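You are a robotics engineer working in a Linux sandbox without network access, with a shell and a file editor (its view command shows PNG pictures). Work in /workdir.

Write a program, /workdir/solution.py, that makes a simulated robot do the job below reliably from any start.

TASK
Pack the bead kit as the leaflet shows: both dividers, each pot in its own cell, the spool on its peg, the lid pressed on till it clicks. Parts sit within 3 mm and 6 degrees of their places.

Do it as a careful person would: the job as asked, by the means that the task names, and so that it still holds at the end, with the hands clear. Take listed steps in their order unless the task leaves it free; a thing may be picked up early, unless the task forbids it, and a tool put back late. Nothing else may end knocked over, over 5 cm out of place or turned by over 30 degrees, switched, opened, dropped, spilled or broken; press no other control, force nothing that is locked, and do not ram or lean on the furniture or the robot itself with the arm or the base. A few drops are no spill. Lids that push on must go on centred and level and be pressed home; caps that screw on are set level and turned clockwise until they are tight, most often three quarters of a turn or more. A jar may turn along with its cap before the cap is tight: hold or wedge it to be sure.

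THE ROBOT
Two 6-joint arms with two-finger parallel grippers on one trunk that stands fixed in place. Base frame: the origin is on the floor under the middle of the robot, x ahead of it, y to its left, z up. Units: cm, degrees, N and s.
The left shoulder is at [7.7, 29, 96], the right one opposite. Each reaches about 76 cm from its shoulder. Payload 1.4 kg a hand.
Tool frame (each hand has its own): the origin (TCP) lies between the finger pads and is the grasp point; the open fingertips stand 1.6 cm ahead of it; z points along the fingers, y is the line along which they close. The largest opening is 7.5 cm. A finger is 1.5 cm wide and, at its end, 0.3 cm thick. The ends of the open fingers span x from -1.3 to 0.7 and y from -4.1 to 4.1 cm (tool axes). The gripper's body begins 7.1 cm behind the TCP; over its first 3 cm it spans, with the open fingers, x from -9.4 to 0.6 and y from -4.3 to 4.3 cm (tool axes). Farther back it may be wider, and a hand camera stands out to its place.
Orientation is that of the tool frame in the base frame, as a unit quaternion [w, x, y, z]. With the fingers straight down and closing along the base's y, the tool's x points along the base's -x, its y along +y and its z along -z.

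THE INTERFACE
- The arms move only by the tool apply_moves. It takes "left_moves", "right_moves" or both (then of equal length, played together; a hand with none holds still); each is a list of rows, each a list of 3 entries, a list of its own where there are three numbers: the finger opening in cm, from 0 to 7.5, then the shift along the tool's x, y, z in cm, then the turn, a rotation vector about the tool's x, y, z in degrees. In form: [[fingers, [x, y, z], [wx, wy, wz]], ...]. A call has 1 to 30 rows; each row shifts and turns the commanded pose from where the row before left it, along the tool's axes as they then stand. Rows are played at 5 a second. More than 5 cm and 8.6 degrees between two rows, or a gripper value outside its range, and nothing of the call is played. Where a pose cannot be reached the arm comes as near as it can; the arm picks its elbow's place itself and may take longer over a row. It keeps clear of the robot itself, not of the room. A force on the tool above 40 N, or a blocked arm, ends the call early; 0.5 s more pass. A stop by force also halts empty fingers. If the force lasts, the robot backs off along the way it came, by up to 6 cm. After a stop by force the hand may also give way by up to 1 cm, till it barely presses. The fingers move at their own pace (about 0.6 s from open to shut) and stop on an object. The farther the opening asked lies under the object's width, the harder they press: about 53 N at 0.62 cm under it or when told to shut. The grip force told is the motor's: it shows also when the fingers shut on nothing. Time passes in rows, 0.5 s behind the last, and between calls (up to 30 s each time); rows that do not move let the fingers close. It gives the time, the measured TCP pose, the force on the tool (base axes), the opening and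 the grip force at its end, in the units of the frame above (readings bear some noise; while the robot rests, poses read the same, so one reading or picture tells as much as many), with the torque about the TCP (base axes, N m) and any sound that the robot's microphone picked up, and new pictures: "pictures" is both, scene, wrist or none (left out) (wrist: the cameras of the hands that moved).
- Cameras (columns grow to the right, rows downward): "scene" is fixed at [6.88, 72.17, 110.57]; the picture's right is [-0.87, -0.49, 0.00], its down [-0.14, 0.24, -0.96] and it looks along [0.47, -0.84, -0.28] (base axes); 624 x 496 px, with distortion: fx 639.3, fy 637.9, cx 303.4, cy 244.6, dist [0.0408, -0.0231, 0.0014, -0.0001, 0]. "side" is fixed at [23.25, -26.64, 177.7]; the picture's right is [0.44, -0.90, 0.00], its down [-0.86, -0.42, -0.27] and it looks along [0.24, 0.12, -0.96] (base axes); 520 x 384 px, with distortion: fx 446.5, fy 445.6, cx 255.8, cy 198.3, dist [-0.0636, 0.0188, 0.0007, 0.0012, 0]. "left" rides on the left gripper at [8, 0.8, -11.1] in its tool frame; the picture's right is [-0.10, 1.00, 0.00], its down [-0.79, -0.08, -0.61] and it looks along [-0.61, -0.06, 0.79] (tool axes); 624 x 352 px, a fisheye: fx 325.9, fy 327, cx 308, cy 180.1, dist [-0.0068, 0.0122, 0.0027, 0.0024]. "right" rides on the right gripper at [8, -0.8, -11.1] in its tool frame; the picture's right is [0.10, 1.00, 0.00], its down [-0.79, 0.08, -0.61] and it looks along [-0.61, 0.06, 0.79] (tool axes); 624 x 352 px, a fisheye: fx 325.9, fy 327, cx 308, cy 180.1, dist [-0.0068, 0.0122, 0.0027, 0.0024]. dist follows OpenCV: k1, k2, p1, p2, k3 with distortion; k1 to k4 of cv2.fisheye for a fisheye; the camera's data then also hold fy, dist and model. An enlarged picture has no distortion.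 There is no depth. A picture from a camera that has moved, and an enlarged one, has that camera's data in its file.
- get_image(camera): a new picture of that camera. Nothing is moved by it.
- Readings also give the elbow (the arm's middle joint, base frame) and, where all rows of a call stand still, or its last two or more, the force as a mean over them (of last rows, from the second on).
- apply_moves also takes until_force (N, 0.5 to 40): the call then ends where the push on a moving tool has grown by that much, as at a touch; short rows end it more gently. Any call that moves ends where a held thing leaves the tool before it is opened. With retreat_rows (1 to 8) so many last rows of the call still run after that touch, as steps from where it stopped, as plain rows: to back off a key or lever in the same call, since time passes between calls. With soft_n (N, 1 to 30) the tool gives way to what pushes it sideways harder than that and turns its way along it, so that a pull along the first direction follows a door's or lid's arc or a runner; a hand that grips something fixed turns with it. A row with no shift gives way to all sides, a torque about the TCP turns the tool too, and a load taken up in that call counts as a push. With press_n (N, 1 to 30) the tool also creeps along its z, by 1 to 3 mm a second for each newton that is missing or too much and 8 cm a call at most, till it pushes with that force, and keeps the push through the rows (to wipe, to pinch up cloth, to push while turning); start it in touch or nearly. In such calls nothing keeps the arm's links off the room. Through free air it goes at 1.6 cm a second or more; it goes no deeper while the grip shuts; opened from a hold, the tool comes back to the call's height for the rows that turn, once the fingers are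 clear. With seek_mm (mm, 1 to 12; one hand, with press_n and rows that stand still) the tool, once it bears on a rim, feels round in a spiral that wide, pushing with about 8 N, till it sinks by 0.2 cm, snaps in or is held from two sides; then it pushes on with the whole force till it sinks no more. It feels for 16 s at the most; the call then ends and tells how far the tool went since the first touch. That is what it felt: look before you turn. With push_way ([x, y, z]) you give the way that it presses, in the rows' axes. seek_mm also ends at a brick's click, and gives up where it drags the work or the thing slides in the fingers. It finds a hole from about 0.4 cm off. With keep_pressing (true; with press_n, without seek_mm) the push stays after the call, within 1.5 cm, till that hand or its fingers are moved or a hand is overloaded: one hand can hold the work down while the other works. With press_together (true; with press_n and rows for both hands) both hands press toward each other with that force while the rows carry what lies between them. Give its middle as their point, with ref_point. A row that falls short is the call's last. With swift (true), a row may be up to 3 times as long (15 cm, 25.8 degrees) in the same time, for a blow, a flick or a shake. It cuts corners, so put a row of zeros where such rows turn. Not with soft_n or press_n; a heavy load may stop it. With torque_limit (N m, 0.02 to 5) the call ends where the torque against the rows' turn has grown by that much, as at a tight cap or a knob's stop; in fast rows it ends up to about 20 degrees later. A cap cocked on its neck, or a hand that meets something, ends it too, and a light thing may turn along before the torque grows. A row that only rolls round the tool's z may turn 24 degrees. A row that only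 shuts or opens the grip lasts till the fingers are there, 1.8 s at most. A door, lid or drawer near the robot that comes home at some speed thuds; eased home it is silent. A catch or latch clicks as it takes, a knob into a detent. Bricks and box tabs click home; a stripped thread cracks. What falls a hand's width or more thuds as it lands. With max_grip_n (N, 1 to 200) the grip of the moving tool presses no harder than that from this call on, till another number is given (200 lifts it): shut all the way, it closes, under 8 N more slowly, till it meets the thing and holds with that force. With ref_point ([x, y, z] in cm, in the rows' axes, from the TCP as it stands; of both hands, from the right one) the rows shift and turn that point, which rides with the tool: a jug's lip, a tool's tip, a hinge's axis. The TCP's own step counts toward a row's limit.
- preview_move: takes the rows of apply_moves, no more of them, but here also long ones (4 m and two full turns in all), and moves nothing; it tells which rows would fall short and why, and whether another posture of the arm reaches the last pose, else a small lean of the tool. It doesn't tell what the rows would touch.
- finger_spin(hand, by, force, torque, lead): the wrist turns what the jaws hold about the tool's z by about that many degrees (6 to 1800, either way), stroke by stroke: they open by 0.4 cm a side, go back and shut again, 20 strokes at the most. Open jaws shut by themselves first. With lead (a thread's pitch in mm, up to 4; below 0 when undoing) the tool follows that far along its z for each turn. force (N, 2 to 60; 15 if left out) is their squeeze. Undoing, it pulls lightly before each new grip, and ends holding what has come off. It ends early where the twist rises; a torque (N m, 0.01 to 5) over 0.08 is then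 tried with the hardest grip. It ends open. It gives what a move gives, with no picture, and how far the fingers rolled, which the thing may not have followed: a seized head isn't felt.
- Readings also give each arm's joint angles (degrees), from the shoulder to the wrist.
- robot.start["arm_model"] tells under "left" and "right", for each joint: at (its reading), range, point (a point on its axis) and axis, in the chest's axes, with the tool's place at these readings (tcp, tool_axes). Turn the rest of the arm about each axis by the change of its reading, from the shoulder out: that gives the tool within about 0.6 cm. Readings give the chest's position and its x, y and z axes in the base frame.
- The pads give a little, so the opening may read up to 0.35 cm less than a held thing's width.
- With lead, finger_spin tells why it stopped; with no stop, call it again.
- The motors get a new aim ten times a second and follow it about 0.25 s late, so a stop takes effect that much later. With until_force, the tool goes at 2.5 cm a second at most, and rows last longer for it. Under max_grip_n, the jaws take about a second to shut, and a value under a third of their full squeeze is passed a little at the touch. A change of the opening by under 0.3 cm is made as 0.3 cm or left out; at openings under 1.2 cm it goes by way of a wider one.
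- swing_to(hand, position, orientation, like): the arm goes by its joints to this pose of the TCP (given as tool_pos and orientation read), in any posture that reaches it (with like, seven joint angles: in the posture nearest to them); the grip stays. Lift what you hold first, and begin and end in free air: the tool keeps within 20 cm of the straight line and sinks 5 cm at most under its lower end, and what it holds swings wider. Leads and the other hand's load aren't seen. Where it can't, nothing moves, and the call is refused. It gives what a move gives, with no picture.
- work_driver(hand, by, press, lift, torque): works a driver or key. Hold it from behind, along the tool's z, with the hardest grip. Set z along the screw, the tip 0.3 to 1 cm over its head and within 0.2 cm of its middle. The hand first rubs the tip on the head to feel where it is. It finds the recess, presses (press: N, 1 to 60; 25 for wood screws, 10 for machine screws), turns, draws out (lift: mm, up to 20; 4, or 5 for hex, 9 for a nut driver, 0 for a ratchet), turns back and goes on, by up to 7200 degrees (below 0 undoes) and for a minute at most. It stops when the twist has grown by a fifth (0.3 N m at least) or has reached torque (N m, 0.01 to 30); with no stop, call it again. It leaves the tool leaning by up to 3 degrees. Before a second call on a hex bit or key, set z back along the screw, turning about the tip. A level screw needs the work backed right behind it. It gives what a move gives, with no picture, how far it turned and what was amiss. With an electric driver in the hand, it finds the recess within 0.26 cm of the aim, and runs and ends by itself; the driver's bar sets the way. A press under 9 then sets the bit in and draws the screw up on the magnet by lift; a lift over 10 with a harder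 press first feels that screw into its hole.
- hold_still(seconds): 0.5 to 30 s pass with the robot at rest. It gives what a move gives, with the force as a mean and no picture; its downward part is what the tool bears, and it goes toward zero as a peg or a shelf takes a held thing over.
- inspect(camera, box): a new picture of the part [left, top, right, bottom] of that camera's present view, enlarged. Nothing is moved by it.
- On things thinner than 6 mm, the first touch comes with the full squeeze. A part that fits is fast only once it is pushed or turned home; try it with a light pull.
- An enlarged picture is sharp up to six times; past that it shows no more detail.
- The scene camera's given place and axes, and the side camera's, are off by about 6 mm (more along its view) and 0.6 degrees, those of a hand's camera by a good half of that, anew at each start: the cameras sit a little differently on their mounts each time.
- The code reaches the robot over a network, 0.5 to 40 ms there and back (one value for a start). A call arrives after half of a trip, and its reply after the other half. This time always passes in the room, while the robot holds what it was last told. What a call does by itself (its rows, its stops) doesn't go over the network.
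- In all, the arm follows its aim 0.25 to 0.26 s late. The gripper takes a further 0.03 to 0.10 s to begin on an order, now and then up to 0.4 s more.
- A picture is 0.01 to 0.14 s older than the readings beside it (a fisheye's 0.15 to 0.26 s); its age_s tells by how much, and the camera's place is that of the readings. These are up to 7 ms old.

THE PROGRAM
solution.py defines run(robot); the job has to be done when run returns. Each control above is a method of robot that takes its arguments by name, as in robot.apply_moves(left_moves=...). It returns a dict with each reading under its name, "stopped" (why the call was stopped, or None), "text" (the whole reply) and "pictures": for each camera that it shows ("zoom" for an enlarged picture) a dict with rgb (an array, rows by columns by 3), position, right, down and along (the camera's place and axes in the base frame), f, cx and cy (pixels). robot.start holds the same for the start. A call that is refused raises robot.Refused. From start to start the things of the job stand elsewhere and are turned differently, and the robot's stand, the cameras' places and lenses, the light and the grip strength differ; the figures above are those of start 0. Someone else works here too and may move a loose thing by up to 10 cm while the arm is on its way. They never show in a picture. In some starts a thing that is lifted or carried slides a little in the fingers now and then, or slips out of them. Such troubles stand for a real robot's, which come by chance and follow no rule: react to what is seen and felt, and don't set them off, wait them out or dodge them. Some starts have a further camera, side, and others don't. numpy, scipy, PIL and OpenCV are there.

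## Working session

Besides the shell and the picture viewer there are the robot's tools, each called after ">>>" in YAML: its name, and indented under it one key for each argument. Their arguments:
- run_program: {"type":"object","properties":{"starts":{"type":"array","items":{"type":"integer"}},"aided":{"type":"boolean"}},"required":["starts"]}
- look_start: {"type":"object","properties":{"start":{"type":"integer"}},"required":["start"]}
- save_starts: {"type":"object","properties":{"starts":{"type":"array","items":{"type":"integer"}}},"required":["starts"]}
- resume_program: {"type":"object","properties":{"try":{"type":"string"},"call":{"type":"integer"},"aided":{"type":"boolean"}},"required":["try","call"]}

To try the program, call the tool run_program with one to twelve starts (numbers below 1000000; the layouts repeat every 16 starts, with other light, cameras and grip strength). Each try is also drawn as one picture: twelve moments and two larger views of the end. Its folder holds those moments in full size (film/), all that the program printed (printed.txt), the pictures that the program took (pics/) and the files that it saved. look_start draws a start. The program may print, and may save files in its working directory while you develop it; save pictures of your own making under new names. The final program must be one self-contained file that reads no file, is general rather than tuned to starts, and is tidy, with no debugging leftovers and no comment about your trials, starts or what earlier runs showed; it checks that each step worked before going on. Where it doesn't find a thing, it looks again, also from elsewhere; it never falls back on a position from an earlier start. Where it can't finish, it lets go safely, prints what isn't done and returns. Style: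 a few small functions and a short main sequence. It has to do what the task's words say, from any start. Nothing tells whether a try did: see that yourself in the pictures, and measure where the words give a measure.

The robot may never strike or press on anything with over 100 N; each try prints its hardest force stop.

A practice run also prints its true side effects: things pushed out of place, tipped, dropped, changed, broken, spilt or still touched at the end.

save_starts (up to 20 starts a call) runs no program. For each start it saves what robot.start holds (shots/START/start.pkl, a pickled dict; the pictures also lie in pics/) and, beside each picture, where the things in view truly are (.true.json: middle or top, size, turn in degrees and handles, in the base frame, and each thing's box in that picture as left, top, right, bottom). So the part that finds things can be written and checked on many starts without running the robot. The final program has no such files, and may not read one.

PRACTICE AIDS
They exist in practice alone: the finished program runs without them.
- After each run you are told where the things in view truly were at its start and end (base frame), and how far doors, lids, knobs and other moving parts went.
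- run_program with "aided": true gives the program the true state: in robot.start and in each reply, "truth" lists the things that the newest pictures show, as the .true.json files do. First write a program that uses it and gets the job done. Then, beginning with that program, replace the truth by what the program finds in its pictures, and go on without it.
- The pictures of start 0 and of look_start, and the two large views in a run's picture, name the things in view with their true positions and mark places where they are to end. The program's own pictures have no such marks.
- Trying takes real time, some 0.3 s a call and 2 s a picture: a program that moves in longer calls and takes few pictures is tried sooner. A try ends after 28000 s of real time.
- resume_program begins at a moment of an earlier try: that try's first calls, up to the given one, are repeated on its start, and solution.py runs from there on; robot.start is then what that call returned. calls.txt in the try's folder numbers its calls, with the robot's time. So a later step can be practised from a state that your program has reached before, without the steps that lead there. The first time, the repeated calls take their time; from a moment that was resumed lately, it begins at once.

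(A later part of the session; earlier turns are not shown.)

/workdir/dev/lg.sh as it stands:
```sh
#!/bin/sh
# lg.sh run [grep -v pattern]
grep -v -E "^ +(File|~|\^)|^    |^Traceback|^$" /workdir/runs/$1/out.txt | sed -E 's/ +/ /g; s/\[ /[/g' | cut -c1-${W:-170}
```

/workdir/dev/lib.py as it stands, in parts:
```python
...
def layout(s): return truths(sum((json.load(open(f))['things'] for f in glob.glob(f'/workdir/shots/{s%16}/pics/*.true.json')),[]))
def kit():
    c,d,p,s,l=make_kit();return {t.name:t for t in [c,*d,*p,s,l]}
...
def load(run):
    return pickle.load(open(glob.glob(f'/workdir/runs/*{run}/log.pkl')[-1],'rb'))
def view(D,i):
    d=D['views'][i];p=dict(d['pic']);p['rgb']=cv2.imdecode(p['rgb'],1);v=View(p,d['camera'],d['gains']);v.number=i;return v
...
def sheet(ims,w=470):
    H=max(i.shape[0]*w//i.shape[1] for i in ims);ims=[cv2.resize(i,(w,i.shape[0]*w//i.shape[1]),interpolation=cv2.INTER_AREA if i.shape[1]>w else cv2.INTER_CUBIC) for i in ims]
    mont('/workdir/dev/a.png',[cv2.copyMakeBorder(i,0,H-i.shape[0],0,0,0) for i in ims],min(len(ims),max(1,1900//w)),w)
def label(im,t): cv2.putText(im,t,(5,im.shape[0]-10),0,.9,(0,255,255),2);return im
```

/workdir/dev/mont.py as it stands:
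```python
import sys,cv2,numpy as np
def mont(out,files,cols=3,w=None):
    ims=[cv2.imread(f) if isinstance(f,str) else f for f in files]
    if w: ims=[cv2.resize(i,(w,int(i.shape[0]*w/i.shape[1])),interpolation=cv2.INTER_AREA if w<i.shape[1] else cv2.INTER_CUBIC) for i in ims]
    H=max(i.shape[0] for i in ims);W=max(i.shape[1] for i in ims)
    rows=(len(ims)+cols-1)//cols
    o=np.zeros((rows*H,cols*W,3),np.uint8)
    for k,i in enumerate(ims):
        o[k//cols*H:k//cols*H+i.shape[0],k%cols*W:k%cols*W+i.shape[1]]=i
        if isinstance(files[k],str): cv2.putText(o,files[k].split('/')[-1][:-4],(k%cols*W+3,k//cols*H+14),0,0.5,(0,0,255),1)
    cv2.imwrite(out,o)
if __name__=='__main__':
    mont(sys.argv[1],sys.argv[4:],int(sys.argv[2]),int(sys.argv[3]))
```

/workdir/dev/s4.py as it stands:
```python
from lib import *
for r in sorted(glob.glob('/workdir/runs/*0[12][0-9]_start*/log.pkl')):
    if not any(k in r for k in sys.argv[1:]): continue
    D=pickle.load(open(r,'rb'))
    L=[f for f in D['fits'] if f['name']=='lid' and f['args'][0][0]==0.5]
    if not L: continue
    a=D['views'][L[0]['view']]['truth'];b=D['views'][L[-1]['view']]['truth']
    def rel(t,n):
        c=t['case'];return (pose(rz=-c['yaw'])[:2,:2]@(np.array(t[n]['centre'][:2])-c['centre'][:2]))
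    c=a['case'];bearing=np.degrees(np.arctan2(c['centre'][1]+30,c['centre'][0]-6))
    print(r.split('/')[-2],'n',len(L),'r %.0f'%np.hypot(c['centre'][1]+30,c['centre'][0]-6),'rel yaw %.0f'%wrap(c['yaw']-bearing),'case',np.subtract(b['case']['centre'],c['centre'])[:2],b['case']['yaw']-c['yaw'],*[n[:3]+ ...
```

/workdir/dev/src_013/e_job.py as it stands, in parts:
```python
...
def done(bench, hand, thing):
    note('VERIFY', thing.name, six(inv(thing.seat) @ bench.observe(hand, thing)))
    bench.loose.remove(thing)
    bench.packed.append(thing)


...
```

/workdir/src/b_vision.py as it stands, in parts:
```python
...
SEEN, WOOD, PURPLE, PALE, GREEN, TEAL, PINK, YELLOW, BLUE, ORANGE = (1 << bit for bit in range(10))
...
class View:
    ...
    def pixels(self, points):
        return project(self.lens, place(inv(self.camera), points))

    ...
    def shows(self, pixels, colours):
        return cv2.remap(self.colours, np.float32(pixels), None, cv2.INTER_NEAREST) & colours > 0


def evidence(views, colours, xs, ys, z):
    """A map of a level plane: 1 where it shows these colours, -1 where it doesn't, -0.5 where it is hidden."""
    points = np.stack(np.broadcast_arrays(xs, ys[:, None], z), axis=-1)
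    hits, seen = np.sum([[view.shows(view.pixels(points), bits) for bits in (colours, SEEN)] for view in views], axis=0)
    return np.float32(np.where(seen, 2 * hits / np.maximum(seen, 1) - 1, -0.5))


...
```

```bash
cd /workdir/dev; python3 s4.py 021 022 | sed -E 's/ +/ /g; s/\[ /[/g'; cd ..; W=150 dev/lg.sh 022_start49 | awk '/SNAP pack lid/,/end/' | grep -v "  case\| case left\| case right" | head -60
```

```text
021_start22 n 12 r 56 rel yaw -165 case [-0.30 -0.20] 0.0 yel[-0.31 -0.07] ora[-0.22 -0.02] pin[-0.03 -0.14] blu[-0.09 -0.05] spo[-0.09 -0.05]
021_start25 n 3 r 52 rel yaw -174 case [0.00 0.00] 0.0 yel[0.06 -0.08] ora[0.08 0.06] pin[0.00 0.00] blu[0.00 0.00] spo[0.06 -0.08]
021_start26 n 3 r 49 rel yaw -174 case [0.00 -0.10] 0.0 yel[0.00 0.00] ora[0.00 -0.00] pin[0.00 0.00] blu[-0.00 -0.00] spo[0.00 0.00]
021_start31 n 5 r 54 rel yaw -166 case [0.10 0.00] -1.0 yel[-0.04 0.09] ora[0.09 0.01] pin[0.10 -0.02] blu[0.09 -0.08] spo[0.08 -0.04]
021_start33 n 3 r 44 rel yaw -180 case [0.00 0.00] 0.0 yel[0.00 0.00] ora[0.00 0.00] pin[0.00 0.00] blu[0.00 0.00] spo[0.00 0.00]
022_start34 n 5 r 46 rel yaw 12 case [0.00 0.00] 0.0 yel[0.00 0.00] ora[0.00 0.00] pin[0.00 0.00] blu[0.00 0.00] spo[0.00 0.00]
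022_start36 n 5 r 44 rel yaw -172 case [0.00 0.00] 0.0 yel[0.07 0.08] ora[0.07 0.08] pin[0.00 0.00] blu[0.07 0.08] spo[0.00 0.00]
022_start42 n 4 r 47 rel yaw 12 case [-0.10 -0.10] 0.0 yel[0.06 -0.08] ora[0.08 0.06] pin[0.08 0.06] blu[0.14 -0.02] spo[0.06 -0.08]
022_start43 n 3 r 41 rel yaw 177 case [0.00 0.00] 0.0 yel[0.00 0.00] ora[0.00 0.00] pin[0.08 -0.06] blu[0.00 0.00] spo[0.00 0.00]
022_start45 n 4 r 42 rel yaw -178 case [0.00 -0.10] 0.0 yel[0.00 0.00] ora[0.00 -0.14] pin[-0.07 -0.07] blu[-0.07 -0.07] spo[-0.07 -0.07]
022_start46 n 8 r 50 rel yaw 19 case [0.00 0.00] -1.0 yel[-0.04 0.10] ora[0.09 0.01] pin[-0.04 0.01] blu[0.04 0.01] spo[0.00 -0.09]
022_start49 n 4 r 40 rel yaw 6 case [0.00 0.00] 0.0 yel[0.00 0.00] ora[0.00 0.00] pin[0.00 0.00] blu[0.00 0.00] spo[0.00 0.00]
022_start54 n 3 r 49 rel yaw 4 case [-0.10 -0.10] 1.0 yel[0.18 -0.09] ora[0.02 -0.02] pin[0.12 -0.07] blu[0.03 0.07] spo[0.07 0.02]
 744 c452 v149 SNAP pack lid
 744 c452 v149 plan lid 10 None
 744 c452 v149 plan lid 13.78 ('left', array([31.50, -26.00, -90.00]), 'pitch', 40)
 757 c456 v150 sight lid [54.34 25.77 73.86 0.16 0.36 71.99] moved [0.54 0.37 -0.11] score 0.69 support 0.50
 764 c459 v150 gripped 1.32 [-0.07 -0.09 -0.12 0.10 0.12 -0.03] q [14.01 55.92 67.77 54.18 128.98 85.25]
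 780 c467 v150 set down [-0.15 0.11 -0.55 0.44 0.22 -0.01]
 785 c471 v150 plan lid 0.94 ('right', array([36.57, -5.01, 45.42]), 'pitch', 0)
 800 c477 v151 sight lid [31.07 -25.87 74.24 -0.29 0.00 90.09] moved [-0.60 0.28 0.28] score 0.65 support 0.51
 808 c481 v151 gripped 1.32 [0.05 0.08 0.09 -0.29 0.15 -0.05] q [17.42 18.28 129.47 35.71 90.50 -69.38]
 811 c483 v151 SNAP put_on 
 821 c487 v152 SEEN lid [0.87 -0.16 3.24 0.52 -1.70 -0.25] change [-0.42 -0.02 -0.05 0.99 0.31 -0.23] support 0.55
 824 c488 v152 AIM [-0.01 0.10 0.10] away [-0.83 -0.72 -2.78 -2.12 2.69 -0.10] q [39.39 45.01 70.62 66.01 91.24 -3.12]
 824 c489 v153 SEEN lid [1.23 0.00 3.24 -0.17 -1.87 0.01] change [0.03 0.10 0.04 0.26 0.02 -0.10] support 0.51
 824 c489 v153 AIM [-0.00 0.33 0.00] away [-0.80 -0.80 -2.81 -2.28 2.49 -0.00] q [39.39 45.01 70.62 66.01 91.24 -3.12]
 830 c494 v154 SEEN lid [1.18 -0.08 2.88 -0.41 -1.54 -0.08] change [0.04 0.02 -0.02 -0.02 -0.06 -0.06] support 0.54
 830 c494 v154 AIM [0.24 0.09 -0.08] away [-0.83 -0.70 -2.41 -1.87 2.43 0.08] q [39.38 45.53 70.55 65.92 91.51 -3.10]
 831 c496 v155 SEEN lid [-0.04 0.04 0.31 -0.01 2.31 -0.20] change [0.07 -0.03 0.08 -0.08 -0.04 -0.11] support 0.51
 835 c498 v155 PUSH 8 [0.04 0.04 0.20 0.13 -0.73 0.07]
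 837 c499 v155 PUSH 14 [0.02 0.11 0.12 0.39 -0.62 0.04]
 839 c500 v155 !! None ['heard: snap']
 839 c500 v155 PUSH 20 snap [0.04 0.16 -0.05 0.44 -0.50 0.12]
 853 c508 v155 end
```

```bash
cd /workdir/dev; cat > p9.py <<'E'
from lib import *
ims=[];done=set();K=kit()
for r in sorted(glob.glob('/workdir/runs/0[12][0-9]_start*/log.pkl'))[::-1]:
    s=int(r.split('start')[1].split('/')[0])
    if s%16 in done or r.split('/')[-2]<'014': continue
    D=pickle.load(open(r,'rb'))
    if len(D['views'])<32 or not D['snaps']: continue
    c=min(D['snaps']);n=[i for i,v in enumerate(D['views']) if v['call']<=c][-1]
    if n<20: continue
    done.add(s%16);vs=[view(D,i) for i in range(n-5,n+1)]
    xs=np.arange(15,90,.25);ys=np.arange(-60,80,.25)
    P=np.stack(np.broadcast_arrays(xs,ys[:,None],74),-1);S=[]
    for v in vs:
        px=np.float32(v.pixels(P));im=cv2.remap(v.rgb,px,None,cv2.INTER_LINEAR);im[~v.shows(px,SEEN)]=np.nan;S.append(im)
    im=np.nan_to_num(np.nanmedian(S,0)).clip(0,255).astype(np.uint8)[...,::-1].transpose(1,0,2)[::-1,::-1].copy()
    for y in (-36,0,30): im[::4,int((80-y)*4)]=(0,0,255)
    for x in (30,56): im[int((90-x)*4),::4]=(0,0,255)
    ims.append((s%16,label(im,str(s%16))))
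sheet([i for _,i in sorted(ims,key=lambda x:x[0])],470)
E
python3 p9.py 2>/dev/null
```

```text
(no output)
```

View /workdir/dev/a.png

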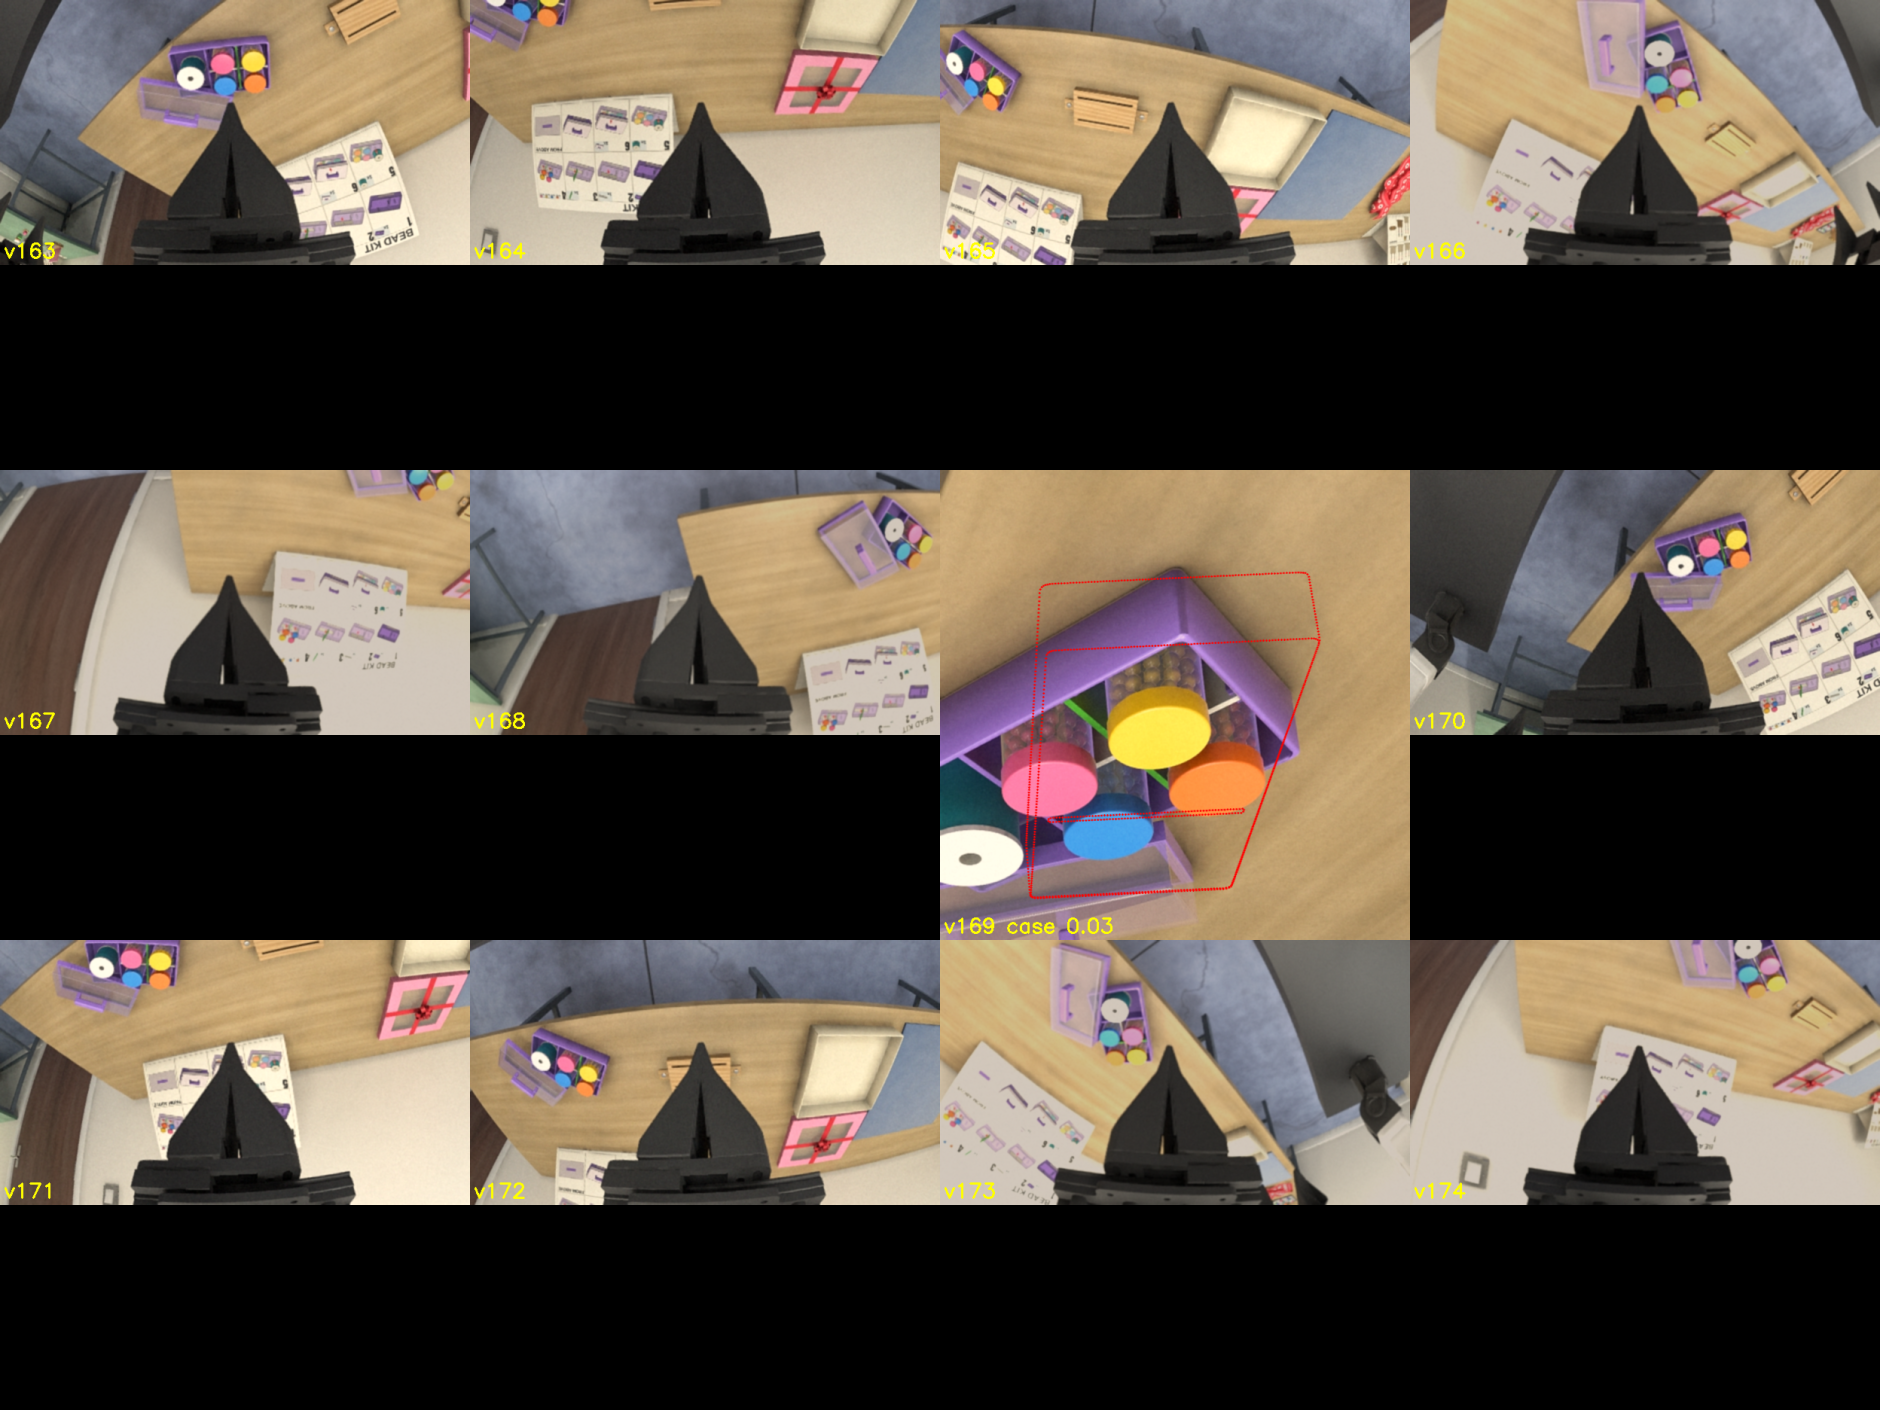

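```bash
cd /workdir/dev; sed -i "s/or not D\['snaps'\]/or not D.get('snaps')/" p9.py; python3 p9.py 2>&1 | tail -5
```

```text
Traceback (most recent call last):
  File "/workdir/dev/p9.py", line 8, in <module>
    c=min(D['snaps']);n=[i for i,v in enumerate(D['views']) if v['call']<=c][-1]
                        ~~~~~~~~~~~~~~~~~~~~~~~~~~~~~~~~~~~~~~~~~~~~~~~~~~~~^^^^
IndexError: list index out of range
```

View /workdir/dev/a.png

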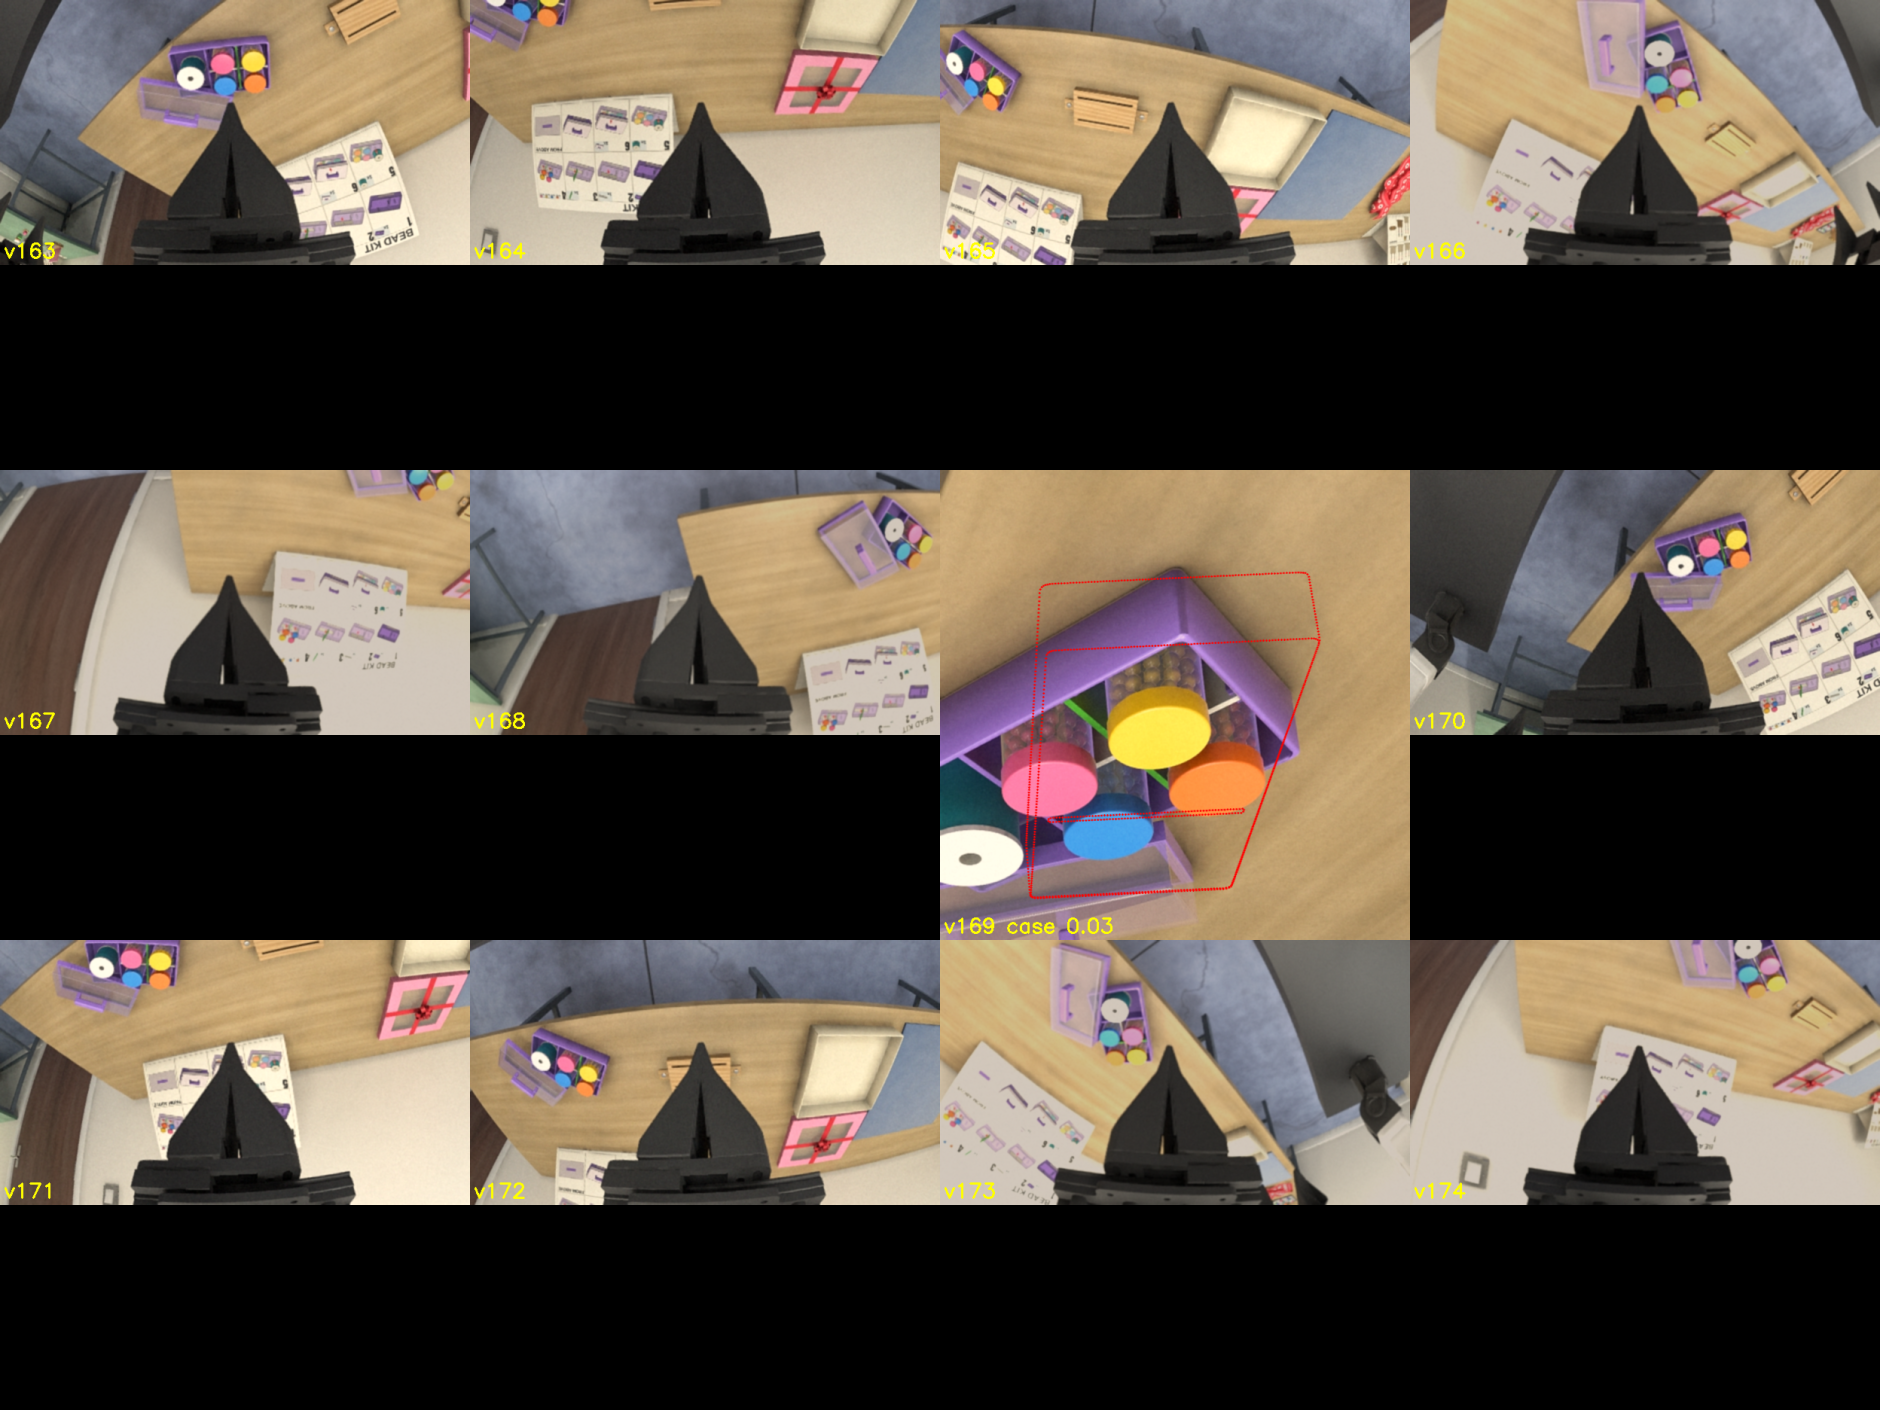

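```bash
cd /workdir/dev; sed -i "s/n=\[i for i,v in enumerate(D\['views'\]) if v\['call'\]<=c\]\[-1\]/n=sum(v['call']<=c for v in D['views'])-1/" p9.py; rm a.png; python3 p9.py 2>&1 | grep -v Warn | tail -5; ls -la a.png
```

```text
  im=np.nan_to_num(np.nanmedian(S,0)).clip(0,255).astype(np.uint8)[...,::-1].transpose(1,0,2)[::-1,::-1].copy()
-rw-r--r-- 1 agent agent 2568901 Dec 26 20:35 a.png
```

View /workdir/dev/a.png

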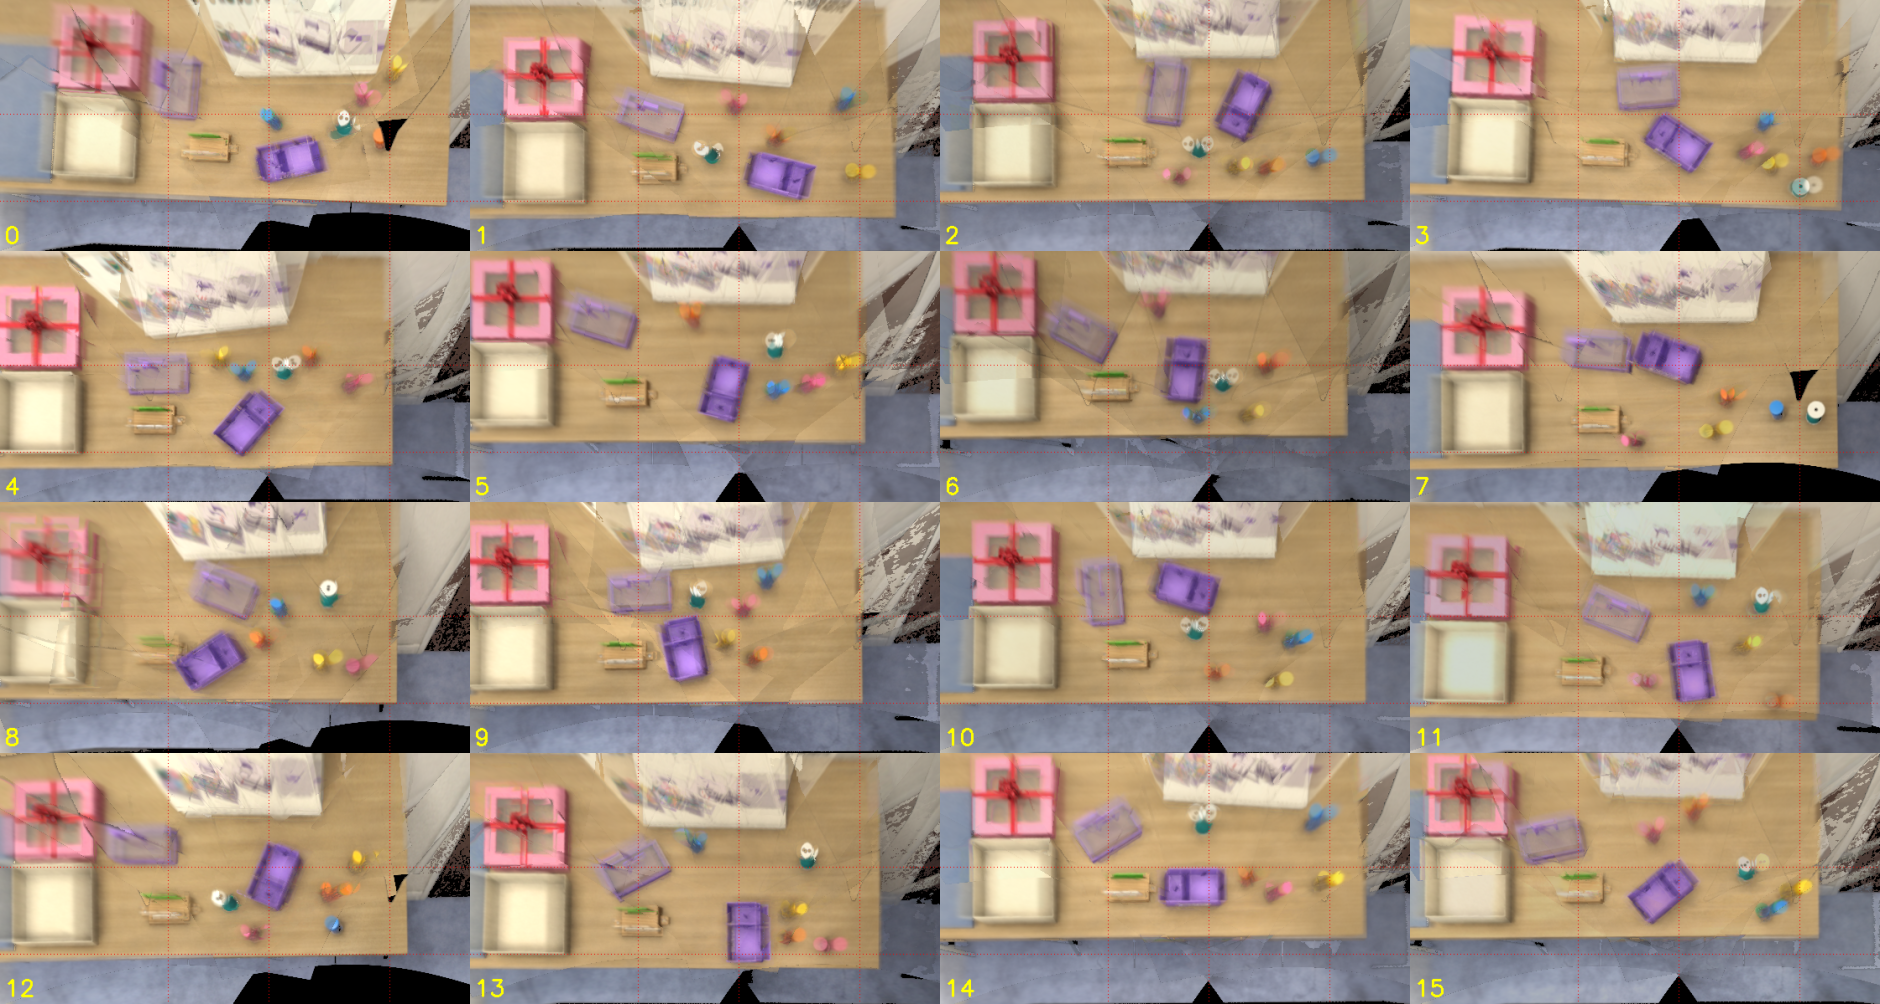

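```bash
cd /workdir/dev; cat u6.py; cat fake.py | head -60; cat > p10.py <<'E'
from lib import *
out=[]
for r in sorted(glob.glob('/workdir/runs/0[12][0-9]_start*/log.pkl')):
    s=int(r.split('start')[1].split('/')[0])
    if r.split('/')[-2]<'015': continue
    D=pickle.load(open(r,'rb'))
    if len(D['views'])<32 or not D.get('snaps'): continue
    c=min(D['snaps']);n=sum(v['call']<=c for v in D['views'])-1
    if n<20: continue
    views=[view(D,i) for i in range(n-5,n+1)]
    xs,ys=np.arange(15,50,0.5),np.arange(-65,65,0.5)
    bare=evidence(views,WOOD,xs,ys,74)>0
    front=xs[np.argmax(bare.mean(axis=0)>0.35)]
    prof=bare[:,(xs>front+1)&(xs<front+15)].mean(axis=1)
    rows=ys[prof>0.7]
    t=layout(s);out.append((s%16,s,front,rows[0],rows[-1],t['long divider'][:2,3],''.join(' .:-=+*#%@'[int(p*9.99)] for p in prof[::3])))
for o in sorted(out,key=lambda o:o[:2]): print(*o)
E
python3 p10.py
```

```text
import lib
from lib import *
class R: pass
lib.note=lambda *a:0
def desc(w):
    if w is None: return 'NONE'
    h,a,b,hold,wd=w;qa=h.solve(a@inv(hold))[0];qb=h.solve(b@inv(hold))[0]
    return '%s p%d e%d/%d r%d/%d'%(h.side[0],round(np.degrees(np.arccos(-hold[2,2]))),qa[2],qb[2],qa[5],qb[5])
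def fshift(B,t,targets):
    w=plan(B,B.hands,t,targets,(0,10,20,30,40,50,55,60),AWKWARD);o.append('[%s %s ->%s]'%(t.name[:3],desc(w),six(w[2])[[0,1,5]].round().astype(int).tolist() if w else ''));t.pose=w[2]
lib.shift=fshift
lib.pick_up=lambda B,t,w:(o.append(t.name[:3]+' '+desc(w)),True)[1]
for s in map(int,sys.argv[1:]):
    r=R();r.start=pickle.load(open('/workdir/shots/%d/start.pkl'%s,'rb'));B=Bench(r);L=layout(s);t0=time.time()
    for t in (B.case,*B.loose): t.pose=L[t.name]
    B.rack.pose=pose(*np.mean([d.pose[:2,3] for d in B.dividers],0),74,rz=90);B.front=B.dividers[0].pose[0,3]-12;o=[]
    for h in B.hands:
        for v in ((0, 28, 5), (55, 22, -5), (-55, 21, 20)): viewpoint(h,B.case.pose[:3,3],*v)
    try:
      for t in (*B.dividers,*B.pots,B.spool,B.lid):
        if t in B.dividers: turn_case(B,t)
        fetch(B,t,B.hands if t is not B.lid else [min(B.hands, key=lambda hand: abs(wrap(yaw_of(B.case.pose) - hand.bearing(B.case.pose[:2, 3]), 180)))]);B.packed.append(t)
    except Exception as e: o.append('ERR '+repr(e))
    print(s,'%.0fs'%(time.time()-t0),' | '.join(o),flush=True)
# crude offline robot: exact kinematics, start pictures; only catches syntax errors
from lib import *
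class Fake:
    class Refused(Exception): pass
    def __init__(s,n):
        s.start=pickle.load(open(f'/workdir/shots/{n}/start.pkl','rb'));s.a={k:Arm(s,k) for k in('left','right')};s.T={k:a.pose for k,a in s.a.items()};s.r=dict(s.start)
    def apply_moves(s,**k):
        for side,a in s.a.items():
            for g,d,w in k.get(side+'_moves',[]):
                assert norm(d)<=5 and norm(w)<=8.6 and 0<=g<=7.5,(d,w,g)
                s.T[side]=s.T[side]@pose(*d,*w);a.q=a.solve(s.T[side],a.q)[0];s.r[side+'_gripper_width']=g;s.r['time']+=.2
            from scipy.spatial.transform import Rotation as R
            s.r[side+'_tool_pos']=s.T[side][:3,3];s.r[side+'_orientation']=np.roll(R.from_matrix(s.T[side][:3,:3]).as_quat(),1);s.r[side+'_joint angles']=np.insert(a.q,2,0)
        return dict(s.r)
    def get_image(s,camera): return s.start
    def inspect(s,camera,box): return {'pictures':{'zoom':s.start['pictures'][camera]}}
if __name__=='__main__': run(Fake(3))
0 32 30.5 -53.0 63.0 [ 41.70  18.50]         @@@@@@@@@@@@@@@@@@@@@@@@++==-----::::=@@@@@@@@@@@@@@@@@@@@@@@@::::::::::::::##=
1 17 26.0 -44.5 46.5 [ 36.70  23.50]               @@@@%###%@@@@@@#--:---====++*@@@@@@@@@@@@@@@@%%%%@@@@@@@@@@@@............
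1 33 26.5 -46.5 47.0 [ 36.70  23.50]              @####@@%#%@@@@+:::::::---====*@@@@@@@@@@@@@@@@%%%%@@@@@@@@@@@@............
1 33 25.5 -46.5 45.5 [ 36.70  23.50]              @@@######@@@@@@#:::::--====++%@@@@@@@@@@@@@@@@@%%%@%@@@@@@@@@*:...........
1 49 25.5 -45.5 45.5 [ 36.70  23.50]              @@@@#####@@@@@@#-:::::--====+*@@@@@@@@@@@@@@@@@@@%@@@@@@@@@@@:............
2 34 30.5 -45.5 46.0 [ 41.70  23.50]              @@@@@##**+*@@@@@@@#%@@@##@@@@@@%#%###%#%@@@@@@%@@@@@@@@@@@@@@%::.:..:.....
3 19 29.5 -47.0 44.5 [ 41.70  23.50]             %%%+-++++#####%@@%%%@@@@@@%#+++*#%@@@@@@@@@@@%@@@@@@@@@@@@@@@@----:--::::--
4 36 26.0 -36.5 57.0 [ 36.70  33.50]                    @@@@@@@@@@@@@@@@@@@@@@@%*+=:. ..:=*%@@@@@@@%@@@%@@@@@@@@@@@@@@@.....
5 21 33.0 -36.5 56.0 [ 46.70  33.50]                    @@@@@@@@@@@@@@@@%%%@@@@@*-:--===#@@@@@@@@@@@@@@%%%@@@@@@@@@@@@*:::::
6 22 36.0 -42.5 50.5 [ 46.70  28.50]                @@@@#+@@@@@@@@@@**#@%#@@@@@@@=--=*####@@@@@@@@@@@@@@@@@@@@@@@@%---------
6 22 35.0 -40.5 51.0 [ 46.70  28.50]                  @@@@@@@@@@@@@@@###@@@@%%%@@*-::=***#@@@@@@@@%@%%%@@@@@@@@@@@@::::::::.
6 38 36.0 -42.0 50.0 [ 46.70  28.50]                =@@@@@@@@@@@@@@@###@@@@@@@@@*--==###%@@@@@@@@@@@@@@@@@@@@@@@@@=---------
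6 54 35.0 -40.5 51.5 [ 46.70  28.50]                 .@@@@@@@@@@@@@@@@##@@@@@%%@%*-:-=***%%@@@@@@@@%@%@@%@@@@@@@@@@:::::::::
7 39 25.5 -47.0 46.0 [ 36.70  23.50]             @@@@%%@@@@@@@@@@@@@@@###%##%@@@@@@@@@@@####@@@@@@@@@@@@@@@@@@@@::..........
8 24 31.0 -38.0 57.0 [ 41.70  33.50]                   @@@@%#*#+*%%##%#%@@@@@@@@@@@@@#*+==-:..  .=#@@@@@@@@@@@@@@@@@@@@:::::
9 25 30.0 -36.5 57.0 [ 41.70  33.50]                    @@@@@@@@@@@@@@@@@@@%%#%@@@@@@@@====---=%@@@@%@@@@@@@@@@@@@@@@@@:::..
10 26 30.5 -47.0 45.5 [ 41.70  23.50]             @@@@@@@@@@@@@@@###%%@@@@@@@@@%#@@@@@@@@@@@@@@@%@@@%@@@@@@@@@@@::::.::::::::
10 26 30.5 -47.0 45.5 [ 41.70  23.50]             @@@@@@@@@@@@@@@###@%@@@@@@@@@%%@@@@@@@@@@@@@@@@@@@@@@@@@@@@@@@::::.........
10 42 30.5 -46.5 45.5 [ 41.70  23.50]              @@@@@@@@@@@@@@#*#@%@@@@@@@@@%#@@@@@@@@@@@@@@@@@@@@@@@@@@@@@@@:............
11 43 25.5 -41.0 51.0 [ 36.70  28.50]                 @@@@@%##%%@@@@@@@@@@#-:::::::@@@#####%@@@@@@@@%%@@@%@@@@@@@@@@:::::::::
12 28 29.5 -41.0 52.0 [ 41.70  28.50]                 @@@@@@@@@@@@@%++#@@@@@@@@%%%%#*##@%%%@@@@@@@@@%%%%%@@@@@@@@@@@@........
13 45 26.0 -41.5 51.5 [ 36.70  28.50]                 @@@@@@#*##**#@%##%%@@         @@@@@@@@@@@@@@@%@%%%@@@@@@@@@@@@.:::.....
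14 30 35.0 -46.0 46.0 [ 46.70  23.50]              @@@@@@@@@@@@@@%%###@@@@@@@@*++++++++++++*@@@@%%%%@@@@@@@@@@@@@::::::::::::
14 46 35.0 -46.0 46.0 [ 46.70  23.50]              @@@@@@@@@@@@@@%%###@@@@@@@@*++++++++++++*@@@@%%%@%@@@@@@@@@@@#::::::::::::
15 31 35.5 -41.5 51.5 [ 46.70  28.50]                 @@%%%@#****#@@@@@@@@@@@@@%#*+=-:..:-+#@@@@@@@%%%%%%@@@@@@@@@@@:::::::::
15 47 35.0 -41.5 51.0 [ 46.70  28.50]                 @@%%%@#*#**#@@@@@@@@@@@@@%#*+=-:.::=+#@@@@@@@%@%%%%#@%@@@@@@@@:::::::::
```

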